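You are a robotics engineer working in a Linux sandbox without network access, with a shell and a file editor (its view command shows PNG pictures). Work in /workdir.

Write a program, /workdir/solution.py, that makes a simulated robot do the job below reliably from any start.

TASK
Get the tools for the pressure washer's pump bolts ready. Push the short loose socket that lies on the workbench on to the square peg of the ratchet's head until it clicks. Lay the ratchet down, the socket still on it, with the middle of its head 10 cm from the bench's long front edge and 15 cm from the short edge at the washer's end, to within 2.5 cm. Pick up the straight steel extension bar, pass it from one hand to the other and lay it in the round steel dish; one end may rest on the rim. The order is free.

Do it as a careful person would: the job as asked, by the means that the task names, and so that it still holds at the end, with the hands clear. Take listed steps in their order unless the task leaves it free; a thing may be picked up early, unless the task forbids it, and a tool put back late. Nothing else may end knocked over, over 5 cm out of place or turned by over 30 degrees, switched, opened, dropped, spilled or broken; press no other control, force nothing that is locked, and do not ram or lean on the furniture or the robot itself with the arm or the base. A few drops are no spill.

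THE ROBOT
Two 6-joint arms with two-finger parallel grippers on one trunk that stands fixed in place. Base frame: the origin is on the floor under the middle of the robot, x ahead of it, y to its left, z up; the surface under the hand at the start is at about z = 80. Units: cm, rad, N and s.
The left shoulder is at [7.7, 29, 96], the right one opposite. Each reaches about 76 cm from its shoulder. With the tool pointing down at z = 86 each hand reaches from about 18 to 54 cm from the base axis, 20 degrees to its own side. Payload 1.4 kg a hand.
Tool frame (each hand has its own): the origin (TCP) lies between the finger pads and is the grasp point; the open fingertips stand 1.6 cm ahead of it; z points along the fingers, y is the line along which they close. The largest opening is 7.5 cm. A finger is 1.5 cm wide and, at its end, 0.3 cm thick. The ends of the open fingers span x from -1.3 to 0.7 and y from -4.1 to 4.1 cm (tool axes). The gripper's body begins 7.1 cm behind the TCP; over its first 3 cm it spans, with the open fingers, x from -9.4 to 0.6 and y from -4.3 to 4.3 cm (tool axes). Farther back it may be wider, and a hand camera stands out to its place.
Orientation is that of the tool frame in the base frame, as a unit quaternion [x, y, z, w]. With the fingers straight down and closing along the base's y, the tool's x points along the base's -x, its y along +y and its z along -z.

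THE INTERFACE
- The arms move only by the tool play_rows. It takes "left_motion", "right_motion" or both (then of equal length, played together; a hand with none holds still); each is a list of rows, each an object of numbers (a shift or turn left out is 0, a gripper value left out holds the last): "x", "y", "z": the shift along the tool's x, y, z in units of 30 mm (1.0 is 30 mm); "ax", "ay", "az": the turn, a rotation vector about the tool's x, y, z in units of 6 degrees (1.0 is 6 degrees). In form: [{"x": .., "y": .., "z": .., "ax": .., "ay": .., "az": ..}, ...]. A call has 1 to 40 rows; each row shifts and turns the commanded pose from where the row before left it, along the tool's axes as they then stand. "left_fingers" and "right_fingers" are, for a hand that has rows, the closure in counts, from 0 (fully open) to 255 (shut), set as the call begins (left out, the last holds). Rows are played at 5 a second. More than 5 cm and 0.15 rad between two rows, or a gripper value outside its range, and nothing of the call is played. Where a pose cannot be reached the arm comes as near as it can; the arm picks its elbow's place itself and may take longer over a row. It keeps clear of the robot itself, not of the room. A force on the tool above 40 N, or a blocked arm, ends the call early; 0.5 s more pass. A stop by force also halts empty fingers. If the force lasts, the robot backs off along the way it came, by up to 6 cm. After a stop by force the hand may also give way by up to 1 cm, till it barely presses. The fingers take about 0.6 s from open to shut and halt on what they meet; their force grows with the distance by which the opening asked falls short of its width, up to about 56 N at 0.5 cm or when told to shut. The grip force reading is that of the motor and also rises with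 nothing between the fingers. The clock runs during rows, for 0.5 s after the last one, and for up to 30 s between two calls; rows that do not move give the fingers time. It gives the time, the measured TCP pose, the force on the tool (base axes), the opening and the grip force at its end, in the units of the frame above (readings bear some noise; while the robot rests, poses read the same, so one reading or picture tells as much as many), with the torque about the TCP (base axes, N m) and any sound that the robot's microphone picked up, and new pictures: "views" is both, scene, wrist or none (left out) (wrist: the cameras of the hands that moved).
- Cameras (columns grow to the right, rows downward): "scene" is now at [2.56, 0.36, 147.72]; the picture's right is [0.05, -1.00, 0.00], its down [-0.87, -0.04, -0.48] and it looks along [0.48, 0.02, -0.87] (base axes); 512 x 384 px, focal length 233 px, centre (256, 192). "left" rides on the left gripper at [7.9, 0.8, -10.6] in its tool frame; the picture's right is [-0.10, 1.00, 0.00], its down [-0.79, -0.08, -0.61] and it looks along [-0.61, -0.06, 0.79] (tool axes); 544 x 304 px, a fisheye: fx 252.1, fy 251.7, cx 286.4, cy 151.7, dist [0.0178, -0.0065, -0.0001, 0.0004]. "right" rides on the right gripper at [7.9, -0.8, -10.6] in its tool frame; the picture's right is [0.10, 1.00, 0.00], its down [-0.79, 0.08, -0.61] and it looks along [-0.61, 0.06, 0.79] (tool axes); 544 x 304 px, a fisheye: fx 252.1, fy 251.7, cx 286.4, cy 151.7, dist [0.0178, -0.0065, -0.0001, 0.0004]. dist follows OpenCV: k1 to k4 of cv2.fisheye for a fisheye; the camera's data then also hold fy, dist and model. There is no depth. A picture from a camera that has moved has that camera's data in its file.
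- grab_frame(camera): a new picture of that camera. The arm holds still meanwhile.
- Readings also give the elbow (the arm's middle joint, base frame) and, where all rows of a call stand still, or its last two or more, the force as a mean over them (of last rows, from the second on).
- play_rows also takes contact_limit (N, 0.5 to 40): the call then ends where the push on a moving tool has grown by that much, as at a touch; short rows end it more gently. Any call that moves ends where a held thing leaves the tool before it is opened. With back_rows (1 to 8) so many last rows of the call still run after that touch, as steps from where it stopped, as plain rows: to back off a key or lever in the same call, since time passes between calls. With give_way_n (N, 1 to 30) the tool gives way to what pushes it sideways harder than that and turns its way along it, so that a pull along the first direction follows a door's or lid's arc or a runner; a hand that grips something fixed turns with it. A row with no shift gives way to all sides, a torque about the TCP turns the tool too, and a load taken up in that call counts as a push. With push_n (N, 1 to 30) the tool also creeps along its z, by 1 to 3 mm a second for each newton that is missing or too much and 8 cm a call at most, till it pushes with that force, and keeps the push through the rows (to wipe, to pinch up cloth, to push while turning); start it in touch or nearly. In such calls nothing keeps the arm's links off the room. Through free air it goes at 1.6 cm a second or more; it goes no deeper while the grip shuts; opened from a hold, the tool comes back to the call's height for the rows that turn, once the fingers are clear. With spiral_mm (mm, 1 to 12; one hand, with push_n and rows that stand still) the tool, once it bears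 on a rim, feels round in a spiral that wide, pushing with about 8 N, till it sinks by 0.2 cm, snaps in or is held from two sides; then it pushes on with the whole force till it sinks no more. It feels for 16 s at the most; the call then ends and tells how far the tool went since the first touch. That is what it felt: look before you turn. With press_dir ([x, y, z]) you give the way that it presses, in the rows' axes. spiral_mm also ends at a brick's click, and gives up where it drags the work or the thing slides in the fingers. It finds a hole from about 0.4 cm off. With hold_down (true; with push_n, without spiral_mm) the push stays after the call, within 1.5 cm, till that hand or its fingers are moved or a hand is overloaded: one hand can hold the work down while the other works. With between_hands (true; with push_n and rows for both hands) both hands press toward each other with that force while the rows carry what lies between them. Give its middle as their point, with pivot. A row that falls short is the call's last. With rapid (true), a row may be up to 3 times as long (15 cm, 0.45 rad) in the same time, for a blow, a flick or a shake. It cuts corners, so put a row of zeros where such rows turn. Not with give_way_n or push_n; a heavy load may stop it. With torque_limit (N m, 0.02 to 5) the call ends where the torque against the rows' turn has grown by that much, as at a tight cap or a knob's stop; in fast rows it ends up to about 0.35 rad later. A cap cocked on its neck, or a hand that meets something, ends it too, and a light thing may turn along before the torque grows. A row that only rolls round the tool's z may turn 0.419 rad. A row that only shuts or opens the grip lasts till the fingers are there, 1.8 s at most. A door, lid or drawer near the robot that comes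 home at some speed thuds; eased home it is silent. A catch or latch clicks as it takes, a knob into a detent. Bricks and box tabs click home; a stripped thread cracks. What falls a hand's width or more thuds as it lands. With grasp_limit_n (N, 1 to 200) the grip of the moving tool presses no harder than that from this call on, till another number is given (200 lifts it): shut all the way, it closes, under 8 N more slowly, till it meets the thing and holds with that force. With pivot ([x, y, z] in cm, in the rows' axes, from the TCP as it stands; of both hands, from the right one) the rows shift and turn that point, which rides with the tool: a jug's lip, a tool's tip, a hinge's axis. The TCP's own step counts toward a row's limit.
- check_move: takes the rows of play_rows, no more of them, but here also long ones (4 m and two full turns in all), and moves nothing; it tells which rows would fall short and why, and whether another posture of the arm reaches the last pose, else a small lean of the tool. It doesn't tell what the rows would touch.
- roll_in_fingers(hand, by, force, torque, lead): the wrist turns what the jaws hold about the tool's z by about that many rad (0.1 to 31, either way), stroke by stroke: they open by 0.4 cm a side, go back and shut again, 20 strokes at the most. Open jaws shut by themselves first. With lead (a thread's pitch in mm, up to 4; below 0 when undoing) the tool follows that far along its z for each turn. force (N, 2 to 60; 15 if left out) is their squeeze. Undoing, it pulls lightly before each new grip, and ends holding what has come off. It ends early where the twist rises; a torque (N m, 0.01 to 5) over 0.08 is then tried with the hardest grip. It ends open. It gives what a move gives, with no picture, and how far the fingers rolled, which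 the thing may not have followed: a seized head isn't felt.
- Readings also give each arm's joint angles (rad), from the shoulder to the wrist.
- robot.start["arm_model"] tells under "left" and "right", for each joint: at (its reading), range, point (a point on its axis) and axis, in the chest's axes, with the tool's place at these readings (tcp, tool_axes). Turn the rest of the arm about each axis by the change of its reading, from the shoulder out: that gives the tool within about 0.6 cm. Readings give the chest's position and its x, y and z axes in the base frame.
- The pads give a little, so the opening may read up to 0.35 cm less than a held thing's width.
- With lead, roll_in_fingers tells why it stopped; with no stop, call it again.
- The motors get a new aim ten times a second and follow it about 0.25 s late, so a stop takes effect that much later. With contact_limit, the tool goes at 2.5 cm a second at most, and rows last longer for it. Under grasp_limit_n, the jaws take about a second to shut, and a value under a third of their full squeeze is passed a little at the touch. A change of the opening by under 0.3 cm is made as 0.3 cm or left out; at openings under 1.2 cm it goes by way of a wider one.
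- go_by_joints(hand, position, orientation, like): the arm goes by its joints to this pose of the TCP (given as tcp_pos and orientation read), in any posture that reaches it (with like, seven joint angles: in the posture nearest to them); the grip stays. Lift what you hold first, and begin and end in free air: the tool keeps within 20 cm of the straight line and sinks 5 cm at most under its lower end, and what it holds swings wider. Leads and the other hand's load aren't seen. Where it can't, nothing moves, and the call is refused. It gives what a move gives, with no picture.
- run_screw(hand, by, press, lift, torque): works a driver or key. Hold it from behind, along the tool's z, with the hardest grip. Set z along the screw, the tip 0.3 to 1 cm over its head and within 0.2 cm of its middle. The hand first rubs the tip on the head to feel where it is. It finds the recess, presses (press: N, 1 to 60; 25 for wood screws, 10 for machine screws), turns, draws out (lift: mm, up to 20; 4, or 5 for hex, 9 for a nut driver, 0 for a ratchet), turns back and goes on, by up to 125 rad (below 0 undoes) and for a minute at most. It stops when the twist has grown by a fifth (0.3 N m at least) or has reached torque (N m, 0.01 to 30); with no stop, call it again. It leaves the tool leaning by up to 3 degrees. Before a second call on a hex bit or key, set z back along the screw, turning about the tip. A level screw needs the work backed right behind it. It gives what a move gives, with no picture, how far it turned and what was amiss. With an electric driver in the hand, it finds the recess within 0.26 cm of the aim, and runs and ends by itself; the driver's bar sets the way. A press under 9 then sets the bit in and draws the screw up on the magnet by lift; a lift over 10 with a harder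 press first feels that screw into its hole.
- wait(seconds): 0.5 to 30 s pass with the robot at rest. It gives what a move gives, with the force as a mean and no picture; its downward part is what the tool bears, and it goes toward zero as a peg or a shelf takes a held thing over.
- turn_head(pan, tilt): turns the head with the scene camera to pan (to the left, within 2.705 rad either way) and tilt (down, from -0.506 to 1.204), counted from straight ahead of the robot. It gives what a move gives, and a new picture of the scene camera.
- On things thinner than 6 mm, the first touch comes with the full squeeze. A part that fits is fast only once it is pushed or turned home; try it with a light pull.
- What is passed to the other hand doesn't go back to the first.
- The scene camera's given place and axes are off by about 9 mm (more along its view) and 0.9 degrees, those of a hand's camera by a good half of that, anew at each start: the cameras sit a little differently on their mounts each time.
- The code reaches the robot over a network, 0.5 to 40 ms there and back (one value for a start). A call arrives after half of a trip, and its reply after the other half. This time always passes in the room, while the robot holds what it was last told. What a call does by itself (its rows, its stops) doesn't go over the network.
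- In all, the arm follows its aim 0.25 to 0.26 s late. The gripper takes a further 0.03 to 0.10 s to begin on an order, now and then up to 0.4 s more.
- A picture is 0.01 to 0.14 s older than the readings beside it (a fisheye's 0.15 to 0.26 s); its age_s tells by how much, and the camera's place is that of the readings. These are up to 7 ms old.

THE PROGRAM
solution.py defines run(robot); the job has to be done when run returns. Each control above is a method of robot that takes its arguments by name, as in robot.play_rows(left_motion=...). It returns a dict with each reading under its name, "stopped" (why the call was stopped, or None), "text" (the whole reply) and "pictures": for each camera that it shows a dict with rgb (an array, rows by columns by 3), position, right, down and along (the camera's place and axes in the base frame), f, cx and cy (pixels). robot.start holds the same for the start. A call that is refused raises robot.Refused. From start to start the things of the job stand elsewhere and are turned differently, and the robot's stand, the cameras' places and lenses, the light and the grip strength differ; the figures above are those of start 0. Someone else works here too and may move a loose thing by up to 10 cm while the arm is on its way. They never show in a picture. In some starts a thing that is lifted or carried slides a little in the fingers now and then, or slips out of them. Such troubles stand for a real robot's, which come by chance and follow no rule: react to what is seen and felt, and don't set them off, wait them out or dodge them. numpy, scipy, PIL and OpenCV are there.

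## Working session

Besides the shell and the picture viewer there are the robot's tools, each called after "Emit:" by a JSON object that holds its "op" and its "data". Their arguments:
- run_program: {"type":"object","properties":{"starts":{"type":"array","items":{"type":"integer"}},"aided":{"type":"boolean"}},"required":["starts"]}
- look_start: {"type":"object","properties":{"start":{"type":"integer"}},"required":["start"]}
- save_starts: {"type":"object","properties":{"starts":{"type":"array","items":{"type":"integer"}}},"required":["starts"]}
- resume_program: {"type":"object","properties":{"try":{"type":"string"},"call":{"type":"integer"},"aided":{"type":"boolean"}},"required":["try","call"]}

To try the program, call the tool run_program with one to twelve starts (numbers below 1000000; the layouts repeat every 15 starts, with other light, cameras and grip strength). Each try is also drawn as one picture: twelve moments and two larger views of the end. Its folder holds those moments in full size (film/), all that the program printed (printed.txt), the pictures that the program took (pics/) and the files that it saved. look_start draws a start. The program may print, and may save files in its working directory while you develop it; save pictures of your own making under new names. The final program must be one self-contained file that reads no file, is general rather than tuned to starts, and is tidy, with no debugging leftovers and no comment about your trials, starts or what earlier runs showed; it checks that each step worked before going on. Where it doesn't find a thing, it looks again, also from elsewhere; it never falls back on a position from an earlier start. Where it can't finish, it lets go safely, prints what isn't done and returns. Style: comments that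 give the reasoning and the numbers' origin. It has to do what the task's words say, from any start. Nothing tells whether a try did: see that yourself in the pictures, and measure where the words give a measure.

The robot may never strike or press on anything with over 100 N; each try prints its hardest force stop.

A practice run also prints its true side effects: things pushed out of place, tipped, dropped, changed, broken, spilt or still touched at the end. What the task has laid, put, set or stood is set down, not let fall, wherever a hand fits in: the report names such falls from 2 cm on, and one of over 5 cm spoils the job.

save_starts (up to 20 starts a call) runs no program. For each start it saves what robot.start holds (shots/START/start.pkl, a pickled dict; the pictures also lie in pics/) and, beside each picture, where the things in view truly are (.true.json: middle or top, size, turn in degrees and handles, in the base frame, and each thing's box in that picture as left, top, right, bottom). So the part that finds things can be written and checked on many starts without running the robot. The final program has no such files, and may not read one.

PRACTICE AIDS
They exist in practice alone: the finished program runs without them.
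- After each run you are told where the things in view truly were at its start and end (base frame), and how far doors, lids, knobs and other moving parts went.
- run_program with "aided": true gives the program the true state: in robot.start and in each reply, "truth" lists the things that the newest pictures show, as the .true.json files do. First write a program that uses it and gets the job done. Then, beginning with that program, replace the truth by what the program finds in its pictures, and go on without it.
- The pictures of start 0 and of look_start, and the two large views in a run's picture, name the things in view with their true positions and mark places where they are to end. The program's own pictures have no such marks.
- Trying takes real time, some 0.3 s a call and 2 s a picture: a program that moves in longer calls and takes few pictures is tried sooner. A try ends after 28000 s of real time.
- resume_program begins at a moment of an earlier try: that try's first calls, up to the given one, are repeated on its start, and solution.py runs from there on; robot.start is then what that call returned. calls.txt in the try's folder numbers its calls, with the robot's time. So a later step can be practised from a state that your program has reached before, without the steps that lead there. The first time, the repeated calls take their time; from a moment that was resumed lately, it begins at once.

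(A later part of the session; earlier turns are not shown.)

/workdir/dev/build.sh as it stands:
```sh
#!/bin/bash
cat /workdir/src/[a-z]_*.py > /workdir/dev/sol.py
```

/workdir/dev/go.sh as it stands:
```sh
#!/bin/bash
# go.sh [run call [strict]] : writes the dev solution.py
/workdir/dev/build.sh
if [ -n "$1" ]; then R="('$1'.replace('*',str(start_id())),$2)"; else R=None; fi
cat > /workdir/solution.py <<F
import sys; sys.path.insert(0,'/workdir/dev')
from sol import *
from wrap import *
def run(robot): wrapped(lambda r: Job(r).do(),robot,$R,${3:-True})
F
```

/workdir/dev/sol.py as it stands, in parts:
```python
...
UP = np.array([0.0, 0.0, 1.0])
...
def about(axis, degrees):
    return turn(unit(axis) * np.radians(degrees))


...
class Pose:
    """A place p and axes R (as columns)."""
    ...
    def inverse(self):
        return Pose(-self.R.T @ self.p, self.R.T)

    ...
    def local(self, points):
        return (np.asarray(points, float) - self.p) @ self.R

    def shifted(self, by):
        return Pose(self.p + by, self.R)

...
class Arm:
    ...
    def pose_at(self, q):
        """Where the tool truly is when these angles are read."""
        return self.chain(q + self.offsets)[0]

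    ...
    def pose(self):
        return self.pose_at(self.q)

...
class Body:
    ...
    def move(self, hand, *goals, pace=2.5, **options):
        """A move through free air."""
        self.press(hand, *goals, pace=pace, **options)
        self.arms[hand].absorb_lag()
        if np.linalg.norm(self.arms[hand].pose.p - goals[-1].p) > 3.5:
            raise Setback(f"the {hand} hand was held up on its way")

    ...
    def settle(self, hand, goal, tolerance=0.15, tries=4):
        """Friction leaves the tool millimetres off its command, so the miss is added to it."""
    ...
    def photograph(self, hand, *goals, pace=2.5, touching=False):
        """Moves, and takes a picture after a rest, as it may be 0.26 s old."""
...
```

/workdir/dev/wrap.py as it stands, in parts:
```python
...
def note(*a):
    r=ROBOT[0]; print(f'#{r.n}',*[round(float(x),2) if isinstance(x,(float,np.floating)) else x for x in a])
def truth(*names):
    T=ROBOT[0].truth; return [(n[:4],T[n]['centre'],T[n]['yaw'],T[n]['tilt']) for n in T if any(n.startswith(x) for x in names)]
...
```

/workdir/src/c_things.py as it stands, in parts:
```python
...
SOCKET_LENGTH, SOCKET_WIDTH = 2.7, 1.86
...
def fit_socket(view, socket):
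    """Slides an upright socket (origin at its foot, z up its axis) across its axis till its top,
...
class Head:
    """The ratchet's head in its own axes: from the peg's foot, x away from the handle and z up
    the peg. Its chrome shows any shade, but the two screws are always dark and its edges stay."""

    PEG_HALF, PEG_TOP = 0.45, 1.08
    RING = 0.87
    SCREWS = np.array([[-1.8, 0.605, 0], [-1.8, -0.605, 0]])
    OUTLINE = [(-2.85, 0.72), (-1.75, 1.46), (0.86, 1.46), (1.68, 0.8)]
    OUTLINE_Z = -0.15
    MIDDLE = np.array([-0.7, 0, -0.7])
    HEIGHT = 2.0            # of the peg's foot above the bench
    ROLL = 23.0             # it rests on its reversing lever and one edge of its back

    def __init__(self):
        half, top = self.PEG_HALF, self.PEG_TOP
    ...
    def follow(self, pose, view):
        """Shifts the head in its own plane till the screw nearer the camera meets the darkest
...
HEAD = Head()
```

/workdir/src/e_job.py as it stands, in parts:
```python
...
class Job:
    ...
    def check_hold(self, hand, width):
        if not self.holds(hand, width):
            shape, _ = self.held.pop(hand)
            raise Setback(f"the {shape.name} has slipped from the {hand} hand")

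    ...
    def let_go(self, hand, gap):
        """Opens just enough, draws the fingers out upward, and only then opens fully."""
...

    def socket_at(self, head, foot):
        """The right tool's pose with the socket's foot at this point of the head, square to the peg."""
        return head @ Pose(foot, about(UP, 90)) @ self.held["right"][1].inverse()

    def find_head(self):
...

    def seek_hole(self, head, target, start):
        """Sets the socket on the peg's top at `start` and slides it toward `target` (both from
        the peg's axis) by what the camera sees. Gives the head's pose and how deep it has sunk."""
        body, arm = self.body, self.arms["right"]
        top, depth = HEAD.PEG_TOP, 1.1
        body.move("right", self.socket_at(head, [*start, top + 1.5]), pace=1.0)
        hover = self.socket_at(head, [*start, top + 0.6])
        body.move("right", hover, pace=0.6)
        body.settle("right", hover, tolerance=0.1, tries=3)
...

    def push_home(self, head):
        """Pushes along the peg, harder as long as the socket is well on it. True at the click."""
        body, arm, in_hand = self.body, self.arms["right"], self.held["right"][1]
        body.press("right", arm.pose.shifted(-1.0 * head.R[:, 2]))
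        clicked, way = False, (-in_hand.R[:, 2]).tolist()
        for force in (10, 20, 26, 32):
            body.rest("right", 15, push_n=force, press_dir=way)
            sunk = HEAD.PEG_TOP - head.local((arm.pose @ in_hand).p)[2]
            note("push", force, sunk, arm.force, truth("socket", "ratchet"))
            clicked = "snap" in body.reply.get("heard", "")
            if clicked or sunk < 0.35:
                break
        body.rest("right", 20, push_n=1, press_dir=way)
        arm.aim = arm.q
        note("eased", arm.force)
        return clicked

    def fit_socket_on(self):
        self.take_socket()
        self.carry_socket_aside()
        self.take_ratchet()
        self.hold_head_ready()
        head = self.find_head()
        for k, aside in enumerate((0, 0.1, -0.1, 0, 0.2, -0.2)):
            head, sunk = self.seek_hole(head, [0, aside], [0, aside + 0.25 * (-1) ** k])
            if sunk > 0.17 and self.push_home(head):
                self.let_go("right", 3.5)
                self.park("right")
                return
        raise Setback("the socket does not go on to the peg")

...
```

Emit:
{"op": "resume_program", "data": {"try": "022_start44", "call": 44, "aided": true}}

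```text
start 44: the program ran to its end; ended at 246 s after 49 calls; force stops 0; side effects: ratchet is still touched; socket is still touched; picture: runs/025_start44/film.png
truly, at the start (base frame, cm): ratchet middle [51.2, 8.6, 81.6], turned -90.0 degrees; workbench top [73.2, -47.4, 80.0], turned -90.0 degrees; extension bar middle [36.8, -18.8, 80.7], turned -91.0 degrees; steel parts dish middle [54.0, -17.0, 82.1], turned -90.0 degrees; socket middle [40.0, 0.0, 81.3], turned -90.0 degrees; right washer wheel middle [73.5, -16.4, 95.3], turned to 0.0 degrees (shut 0.0, open 360.0)
truly, at the end (base frame, cm): ratchet middle [39.9, 3.8, 81.6], turned -78.0 degrees; workbench top [73.2, -47.4, 80.0], turned -90.0 degrees; extension bar middle [36.8, -18.8, 80.7], turned -91.0 degrees; steel parts dish middle [54.0, -17.0, 82.1], turned -90.0 degrees; socket middle [40.9, -4.2, 84.3], turned -78.0 degrees; pump bolt middle [69.5, 13.8, 80.6], turned -138.0 degrees; right washer wheel middle [73.5, -16.4, 95.3], turned to 0.0 degrees (shut 0.0, open 360.0); pump bolt middle [78.2, 16.8, 80.6], turned 30.0 degrees
truly, parts that move: right washer wheel turns from 0 (shut) to 360 (open) degrees: 0 at the start, 0 to 0 on the way, 0 at the end; right engine lug slides from 0 (shut) to 0 (open) mm: 0 at the start, 0 to 0 on the way, 0 at the end; old pump inlet nut turns from 0 (shut) to 360 (open) degrees: -0 at the start, -0 to -0 on the way, -0 at the end
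```

```bash
cd /workdir && cat $(ls -d runs/* | tail -1)/dev.txt | tail -n +11
```

```text
#32 grasped 0.12 1.15 [ 0.13 -0.    0.2 ] [('ratc', [51.3, 8.7, 81.6], -90.0, 17)]
#40 set down left [ 1.3  -0.84 -0.06] [-0.6  1.9  7.7]
#40 work place [39.5  -3.22 82.  ] [40.81 -4.07 82.36] [('ratc', [39.5, 4.1, 81.6], -78.0, 13)]
#44 prior roll 14.91 -78.07
#44 head [40.81 -4.07 82.36] [40.94 -3.6  82.12] 1.42 roll 12.1 -77.55 0.0 [('ratc', [39.5, 4.0, 81.6], -78.0, 13)]
----- (0, 0.1) 4 1.0
#49 hover [ 0.01 -0.1   1.61]
#50 rise -0.01
#50 cmd [-0.13  0.17  0.07] leash [-0.13  0.05 -1.  ] foot [-0.12  0.13  1.08] 0.73 F [-2.3 -1.3  2.4] [('ratc', [39.6, 3.9, 81.6], -78.0, 13), ('sock', [40.7, -4.0, 84.5], -78.0, 12)]
#51 cmd [ 0.14 -0.13  0.07] leash [ 0.12 -0.23 -1.01] foot [-0.08  0.16  1.09] 0.74 F [0.7 1.4 4.5] [('ratc', [39.6, 3.9, 81.6], -78.0, 13), ('sock', [40.7, -4.1, 84.5], -78.0, 13)]
#52 cmd [ 0.23 -0.31  0.07] leash [ 0.09 -0.5  -1.01] foot [-0.08  0.13  1.09] 0.78 F [0.1 0.9 3.1] [('ratc', [39.6, 3.9, 81.6], -78.0, 13), ('sock', [40.7, -4.1, 84.5], -78.0, 13)]
#53 cmd [ 0.33 -0.48  0.07] leash [ 0.3  -0.51 -0.71] foot [-0.04  0.05  0.79] 0.78 F [ 1.  -0.7  1.9] [('ratc', [39.6, 3.9, 81.6], -79.0, 13), ('sock', [40.7, -4.1, 84.2], -78.0, 13)]
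----- (0.25, -0.1) 4 1.0
#59 hover [0.1  0.04 1.87]
#60 cmd [ 0.34 -0.31 -0.46] leash [ 0.29 -0.56 -1.54] foot [-0.04  0.23  1.08] 0.79 F [1.9 2.2 6.8] [('ratc', [39.7, 3.9, 81.6], -79.0, 13), ('sock', [40.8, -4.1, 84.6], -77.0, 13)]
#61 cmd [ 0.42 -0.7  -0.46] leash [ 0.41 -0.92 -1.55] foot [-0.03  0.24  1.09] 0.79 F [0.2 0.3 4.9] [('ratc', [39.7, 3.9, 81.6], -79.0, 13), ('sock', [40.8, -4.1, 84.6], -78.0, 14)]
#62 cmd [ 0.44 -0.9  -0.46] leash [ 0.41 -1.05 -1.52] foot [-0.05  0.25  1.06] 0.74 F [-0.4  1.   5.2] [('ratc', [39.7, 3.9, 81.6], -79.0, 13), ('sock', [40.8, -4.1, 84.6], -78.0, 14)]
#63 cmd [ 0.48 -1.1  -0.46] leash [ 0.5  -1.22 -1.52] foot [-0.04  0.24  1.06] 0.74 F [-3.1 -1.9  4.2] [('ratc', [39.7, 3.9, 81.6], -79.0, 13), ('sock', [40.8, -4.2, 84.6], -78.0, 14)]
#64 cmd [ 0.51 -1.29 -0.46] leash [ 0.48 -1.39 -1.56] foot [-0.   0.2  1.1] 0.71 F [0.8 0.4 5.5] [('ratc', [39.7, 3.9, 81.6], -79.0, 13), ('sock', [40.8, -4.2, 84.6], -78.0, 15)]
#65 cmd [ 0.52 -1.49 -0.46] leash [ 0.46 -1.55 -1.53] foot [0.01 0.18 1.07] 0.7 F [1.7 0.7 5.6] [('ratc', [39.7, 3.9, 81.6], -79.0, 13), ('sock', [40.7, -4.2, 84.5], -78.0, 15)]
#66 cmd [ 0.5  -1.69 -0.46] leash [ 0.49 -1.57 -1.5 ] foot [0.05 0.02 1.04] 0.76 F [0.5 0.4 4.6] [('ratc', [39.7, 3.9, 81.6], -79.0, 13), ('sock', [40.6, -4.3, 84.5], -78.0, 15)]
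#67 cmd [ 0.32 -1.77 -0.46] leash [ 0.42 -1.65 -1.22] foot [-0.06  0.08  0.76] 0.71 F [-0.8 -1.1  4.6] [('ratc', [39.7, 3.9, 81.6], -79.0, 13), ('sock', [40.7, -4.2, 84.2], -78.0, 15)]
----- (-0.1, -0.25) 7 1.0
#73 hover [ 0.01 -0.33  1.7 ]
#74 cmd [-0.41 -0.32 -0.3 ] leash [-0.34 -0.03 -1.38] foot [-0.05 -0.37  1.08] 0.65 F [-2.6 -3.3  4.3] [('ratc', [39.7, 3.9, 81.6], -79.0, 13), ('sock', [40.3, -4.2, 84.4], -78.0, 12)]
#75 cmd [-0.36  0.08 -0.3 ] leash [-0.38  0.31 -1.36] foot [-0.09 -0.35  1.06] 0.79 F [-4.2 -2.   4.1] [('ratc', [39.7, 3.9, 81.6], -79.0, 13), ('sock', [40.4, -4.2, 84.4], -78.0, 11)]
#76 cmd [-0.31  0.27 -0.3 ] leash [-0.22  0.52 -1.34] foot [-0.16 -0.31  1.03] 0.79 F [-1.1 -1.1  5.4] [('ratc', [39.7, 3.9, 81.6], -79.0, 13), ('sock', [40.4, -4.1, 84.5], -78.0, 11)]
#77 cmd [-0.22  0.45 -0.3 ] leash [-0.2   0.55 -1.41] foot [-0.15 -0.32  1.11] 0.69 F [-4.5 -1.7  5.4] [('ratc', [39.8, 3.9, 81.6], -78.0, 13), ('sock', [40.4, -4.1, 84.5], -78.0, 10)]
#78 cmd [-0.14  0.63 -0.3 ] leash [-0.18  0.57 -1.42] foot [-0.18 -0.24  1.12] 0.72 F [-3.6 -2.6  4.1] [('ratc', [39.8, 3.9, 81.6], -78.0, 13), ('sock', [40.6, -4.1, 84.5], -78.0, 10)]
#79 cmd [-0.02  0.79 -0.3 ] leash [ 0.01  0.6  -1.37] foot [-0.23 -0.07  1.07] 0.72 F [-2.6 -0.7  4. ] [('ratc', [39.8, 3.9, 81.6], -78.0, 13), ('sock', [40.7, -4.0, 84.5], -78.0, 10)]
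#80 cmd [ 0.17  0.85 -0.3 ] leash [ 0.13  0.52 -1.35] foot [-0.2   0.01  1.04] 0.8 F [-4.2 -1.3  3.6] [('ratc', [39.8, 3.9, 81.6], -78.0, 13), ('sock', [40.8, -4.0, 84.5], -77.0, 10)]
#81 cmd [ 0.37  0.84 -0.3 ] leash [ 0.17  0.46 -1.11] foot [-0.06  0.08  0.81] 0.83 F [-1.5  0.   3.8] [('ratc', [39.8, 3.9, 81.6], -78.0, 13), ('sock', [41.0, -4.1, 84.3], -78.0, 10)]
----- (0.2, 0.2) 7 0.7
#87 hover [0.42 0.11 1.45]
#88 cmd [0.09 0.16 0.5 ] leash [-0.18 -0.13 -0.63] foot [0.28 0.41 1.13] 0.75 F [-2.6 -4.   0. ] [('ratc', [39.8, 3.9, 81.6], -78.0, 13), ('sock', [41.3, -4.4, 84.6], -78.0, 12)]
#89 cmd [-0.14 -0.17  0.5 ] leash [-0.16 -0.47 -0.6 ] foot [0.04 0.32 1.1 ] 0.73 F [-2.  -2.2  0.4] [('ratc', [39.8, 3.9, 81.6], -78.0, 13), ('sock', [41.2, -4.2, 84.6], -78.0, 13)]
#90 cmd [-0.16 -0.37  0.5 ] leash [-0.15 -0.36 -0.55] foot [0.01 0.08 1.05] 0.78 F [-0.5 -0.1  1.2] [('ratc', [39.8, 3.9, 81.6], -78.0, 13), ('sock', [40.9, -4.2, 84.5], -78.0, 13)]
#91 cmd [-0.18 -0.57  0.5 ] leash [-0.14 -0.52 -0.4 ] foot [-0.06  0.04  0.91] 0.69 F [-4.2 -3.2 -0.7] [('ratc', [39.9, 3.9, 81.6], -78.0, 13), ('sock', [40.9, -4.2, 84.3], -78.0, 13)]
#92 cmd [-0.01 -0.67  0.5 ] leash [-0.04 -0.58 -0.36] foot [-0.05 -0.04  0.87] 0.79 F [-2.5 -2.9 -0.8] [('ratc', [39.9, 3.8, 81.6], -78.0, 13), ('sock', [40.9, -4.2, 84.3], -78.0, 13)]
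calls 93 real time 291 cpu 31
```

```bash
cd /workdir && python3 - <<'E'
p='/workdir/src/c_things.py'; s=open(p).read()
s=s.replace("[[-1.8, 0.605, 0], [-1.8, -0.605, 0]]","[[-1.77, 0.605, 0], [-1.77, -0.605, 0]]")
open(p,'w').write(s)
p='/workdir/src/e_job.py'; s=open(p).read()
s=s.replace('''    def socket_at(self, head, foot):
        """The right tool's pose with the socket's foot at this point of the head, square to the peg."""
        return head @ Pose(foot, about(UP, 90)) @ self.held["right"][1].inverse()
''','''    def socket_at(self, head, foot, twist=0.0):
        """The right tool's pose with the socket's foot at this point of the head, square to the peg."""
        return head @ Pose(foot, about(UP, 90 + twist)) @ self.held["right"][1].inverse()
''')
i=s.index('    def seek_hole('); j=s.index('    def push_home(')
s=s[:i]+'''    def seek_hole(self, head, target):
        """Sets the socket on the peg's top and slides it, by what the camera sees, to `target`
        (from the peg's axis). Gives the head's pose, and whether the socket has dropped in.

        The hole catches only within half a millimetre, finer than the arm can be placed. So the
        command is drawn aside step by step, like a leash. Twisting to and fro meanwhile keeps the
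        socket from sticking and jumping, and takes its square through the peg's."""
        body, arm, in_hand = self.body, self.arms["right"], self.held["right"][1]
        top = HEAD.PEG_TOP
        hover = self.socket_at(head, [*target, top + 0.6])
        body.move("right", hover.shifted(head.R[:, 2]), hover, pace=0.8)
        body.settle("right", hover, tries=2)
        head, _ = HEAD.follow(head, body.photograph("right"))
        frame = head
        command = frame.local((arm.pose_at(arm.aim) @ in_hand).p) - frame.local((arm.pose @ in_hand).p)
        command += [*target, top - 1.1]
        view = body.photograph("right", self.socket_at(frame, command), pace=0.3, touching=True)
        # The touch tells the peg's height better than the pictures. The head is moved along the
        # line of sight, so as to stay where it is seen.
        sight = head.p - view.pose.p
        rise = np.clip(head.local((arm.pose @ in_hand).p)[2] - top, -0.15, 0.4)
        head = head.shifted(sight * rise / (sight @ head.R[:, 2]))
        note("landed", rise)
        command[2] += 0.3       # a light touch slides best
        arrived = 0
        for step in range(14):
            self.check_hold("right", SOCKET_WIDTH)
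            seen, rim = fit_socket(view, arm.pose @ in_hand)
            head, dark = HEAD.follow(head, view)
            foot = head.local((arm.pose @ in_hand).p)
            note("slide", command, "foot", foot, "dark", dark, "slid", (arm.pose @ in_hand).local(seen.p)[:2], rim, "F", arm.force, truth("socket")[:1])
            if foot[2] < top - 0.17:
                return head, True
            miss = np.asarray(target) - foot[:2]
            if np.linalg.norm(miss) < 0.07:
                arrived += 1
                command[2] -= 0.3
                if arrived > 3:
                    break
            command[:2] += miss * min(3, (0.35 if step == 0 else 0.2) / (np.linalg.norm(miss) + 1e-6))
            view = body.photograph("right", *(self.socket_at(frame, command, twist) for twist in (6, -6, 6, -6, 0)),
                                   pace=4.5, touching=True)
        return head, False

'''+s[j:]
i=s.index('        for k, aside in enumerate('); j=s.index('                self.let_go("right", 3.5)')
s=s[:i]+'''        for aside in (0, 0.12, -0.12, 0, 0.24, -0.24):
            head, entered = self.seek_hole(head, [0, aside])
            if entered and self.push_home(head):
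'''+s[j:]
open(p,'w').write(s)
E
dev/go.sh 022_start44 44 False
```

```text
(no output)
```

Emit:
{"op": "resume_program", "data": {"try": "022_start44", "call": 44, "aided": true}}

```text
start 44: the program ran to its end; ended at 213 s after 27 calls; force stops 0; side effects: none; picture: runs/026_start44/film.png
truly, at the start (base frame, cm): ratchet middle [51.2, 8.6, 81.6], turned -90.0 degrees; workbench top [73.2, -47.4, 80.0], turned -90.0 degrees; extension bar middle [36.8, -18.8, 80.7], turned -91.0 degrees; steel parts dish middle [54.0, -17.0, 82.1], turned -90.0 degrees; socket middle [40.0, 0.0, 81.3], turned -90.0 degrees; right washer wheel middle [73.5, -16.4, 95.3], turned to 0.0 degrees (shut 0.0, open 360.0)
truly, at the end (base frame, cm): ratchet middle [39.9, 18.4, 81.6], turned -61.0 degrees; workbench top [73.2, -47.4, 80.0], turned -90.0 degrees; extension bar middle [36.8, -18.8, 80.7], turned -91.0 degrees; steel parts dish middle [54.0, -17.0, 82.1], turned -90.0 degrees; socket middle [43.4, 11.0, 83.3], turned -60.0 degrees; pump bolt middle [69.5, 13.8, 80.6], turned -138.0 degrees; pump bolt middle [78.2, 16.8, 80.6], turned 30.0 degrees; spanner middle [62.5, -47.0, 80.4], turned -86.0 degrees; hose coupler middle [79.3, 9.6, 116.9], turned -135.0 degrees
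truly, parts that move: right washer wheel turns from 0 (shut) to 360 (open) degrees: 0 at the start, 0 to 0 on the way, 0 at the end
),False)
                                      ~~~~~~~~~^^
  File "/workdir/dev/sol.py", line 1362, in do
    self.lay_ratchet()
    ~~~~~~~~~~~~~~~~^^
  File "/workdir/dev/sol.py", line 1288, in lay_ratchet
    place = self.locate(RATCHET, "left")
  File "/workdir/dev/sol.py", line 1043, in locate
    raise Setback(f"the {shape.name} is not to be seen")
sol.Setback: the ratchet is not to be seen
```

```bash
cd /workdir && cat $(ls -d runs/* | tail -1)/dev.txt | tail -n +14
```

```text
#44 prior roll 14.91 -78.07
#44 head [40.81 -4.07 82.36] [40.83 -3.64 82.3 ] 1.4 roll 10.41 -77.55 0.0 [('ratc', [39.5, 4.0, 81.6], -78.0, 13)]
#49 landed -0.13
#49 slide [-0.14 -0.22 -0.05] foot [-0.15  0.12  1.08] dark 0.75 slid [-0.01 -0.  ] 0.65 F [-0.2 -0.1  4.5] [('sock', [40.7, -3.9, 84.6], -78.0, 11)]
#50 slide [ 0.13 -0.44 -0.05] foot [-0.14  0.13  1.06] dark 0.74 slid [-0.01  0.01] 0.67 F [-0.9 -0.5  3. ] [('sock', [40.7, -4.0, 84.6], -78.0, 12)]
#51 slide [ 0.28 -0.57 -0.05] foot [-0.04  0.07  0.7 ] dark 0.75 slid [-0.01 -0.  ] 0.69 F [1.1 0.5 2.4] [('sock', [40.8, -4.1, 84.2], -78.0, 12)]
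#53 push 10 0.74 [-5.9 -4.  10.9] [('ratc', [39.7, 3.9, 81.6], -78.0, 13), ('sock', [40.8, -4.1, 83.9], -78.0, 12)]
   [#54 play_rows] heard: snap
#54 push 20 1.41 [-5.7 -1.9 20. ] [('ratc', [39.7, 3.9, 81.6], -78.0, 13), ('sock', [41.0, -4.1, 83.4], -78.0, 11)]
#55 eased [2.5 1.3 5.9]
#67 set down left [ 1.61 -0.39  0.21] [-1.7  0.8  4.7]
#71 locate ratchet [40.94 17.14 80.  ] -61.12 0.49 [('ratc', [39.9, 18.4, 81.6], -61.0, 23)]
Traceback (most recent call last):
  File "/workdir/dev/wrap.py", line 55, in wrapped
    main(ROBOT[0])
    ~~~~^^^^^^^^^^
  File "solution.py", line 4, in <lambda>
    def run(robot): wrapped(lambda r: Job(r).do(),robot,('022_start44'.replace('*',str(start_id())),44),False)
                                      ~~~~~~~~~^^
  File "/workdir/dev/sol.py", line 1362, in do
    self.lay_ratchet()
    ~~~~~~~~~~~~~~~~^^
  File "/workdir/dev/sol.py", line 1288, in lay_ratchet
    place = self.locate(RATCHET, "left")
  File "/workdir/dev/sol.py", line 1043, in locate
    raise Setback(f"the {shape.name} is not to be seen")
sol.Setback: the ratchet is not to be seen
calls 71 real time 178 cpu 45
```

```bash
cd /workdir && ls && wc -l src/*.py && cat dev/build.sh dev/go.sh && cat dev/wrap.py
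```

```text
dev
old
pics
runs
shots
solution.py
src
start0
  185 src/a_geometry.py
  369 src/b_survey.py
  228 src/c_things.py
  161 src/d_motion.py
  422 src/e_job.py
 1365 total
#!/bin/bash
cat /workdir/src/[a-z]_*.py > /workdir/dev/sol.py
#!/bin/bash
# go.sh [run call [strict]] : writes the dev solution.py
/workdir/dev/build.sh
if [ -n "$1" ]; then R="('$1'.replace('*',str(start_id())),$2)"; else R=None; fi
cat > /workdir/solution.py <<F
import sys; sys.path.insert(0,'/workdir/dev')
from sol import *
from wrap import *
def run(robot): wrapped(lambda r: Job(r).do(),robot,$R,${3:-True})
F
import sys, os, re, pickle, time, traceback, numpy as np
np.set_printoptions(precision=2,suppress=True,linewidth=220)
def load_log(d):
    out=[]
    with open('/workdir/runs/'+d+'/log.pkl','rb') as f:
        while True:
            try: out.append(pickle.load(f))
            except (EOFError,pickle.UnpicklingError): return out
class Diverged(BaseException): pass
def differs(a,b):
    if isinstance(a,dict): return set(a)!=set(b) or any(differs(a[k],b[k]) for k in a)
    if isinstance(a,list): return len(a)!=len(b) or any(differs(x,y) for x,y in zip(a,b))
    if isinstance(a,float): return abs(a-b)>0.03
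    return a!=b
class Log:
    """logs calls; replays the first `upto` calls of an earlier log"""
    class Refused(Exception): pass
    def __init__(s,robot,past=None,upto=0,strict=True):
        s.r=robot; s.past=past; s.upto=upto; s.n=0; s.truth={}; s.strict=strict
        s.start=past[0][2] if past else robot.start
        if robot: s.Refused=robot.Refused
        s.f=open('log.pkl','wb') if robot else None; s.put(('start',{},s.start)); s.up(s.start)
    def put(s,x):
        if s.f: pickle.dump(x,s.f); s.f.flush()
    def up(s,r):
        for t in r.get('truth',[]): s.truth[t['name']]=t
    def __getattr__(s,name):
        def call(**k):
            s.n+=1
            if s.n<=s.upto and s.n<len(s.past):
                n0,k0,out=s.past[s.n]
                if n0!=name or differs(k,k0):
                    print('DIVERGED at',s.n)
                    if s.strict or n0!=name: raise Diverged()
                k=k0
            elif s.r is None: raise Diverged()
            else: out=getattr(s.r,name)(**k)
            s.put((name,k,out)); s.up(out)
            ex=' | '.join(l for l in out.get('text','').split('\n') if l and not l.startswith(('left_','right_','clock','chest','head pan','left joints','right joints')))
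            if ex: print(f'   [#{s.n} {name}] {ex}')
            return out
        return call
def start_id():
    m=re.search(r'start(\d+)',os.getcwd()); return int(m.group(1)) if m else None
ROBOT=[None]
def note(*a):
    r=ROBOT[0]; print(f'#{r.n}',*[round(float(x),2) if isinstance(x,(float,np.floating)) else x for x in a])
def truth(*names):
    T=ROBOT[0].truth; return [(n[:4],T[n]['centre'],T[n]['yaw'],T[n]['tilt']) for n in T if any(n.startswith(x) for x in names)]
def wrapped(main,robot,resume=None,strict=True):
    import sol; sol.note=note; sol.truth=truth
    real=sys.stdout; sys.stdout=open('dev.txt','w',buffering=1); t=time.time()
    try:
        ROBOT[0]=Log(robot,load_log(resume[0]),resume[1],strict) if resume else Log(robot)
        main(ROBOT[0])
    except (Exception,Diverged):
        traceback.print_exc(file=sys.stdout); print(traceback.format_exc()[-400:],file=real)
    finally:
        print('calls',ROBOT[0].n,'real time',round(time.time()-t),'cpu',round(time.process_time())); sys.stdout=real
def offline(main,run,upto=10**6,strict=True):
    import sol; sol.note=note; sol.truth=truth
    ROBOT[0]=Log(None,load_log(run),upto,strict)
    try: return main(ROBOT[0])
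    except Diverged: print('end of replay at',ROBOT[0].n)
```

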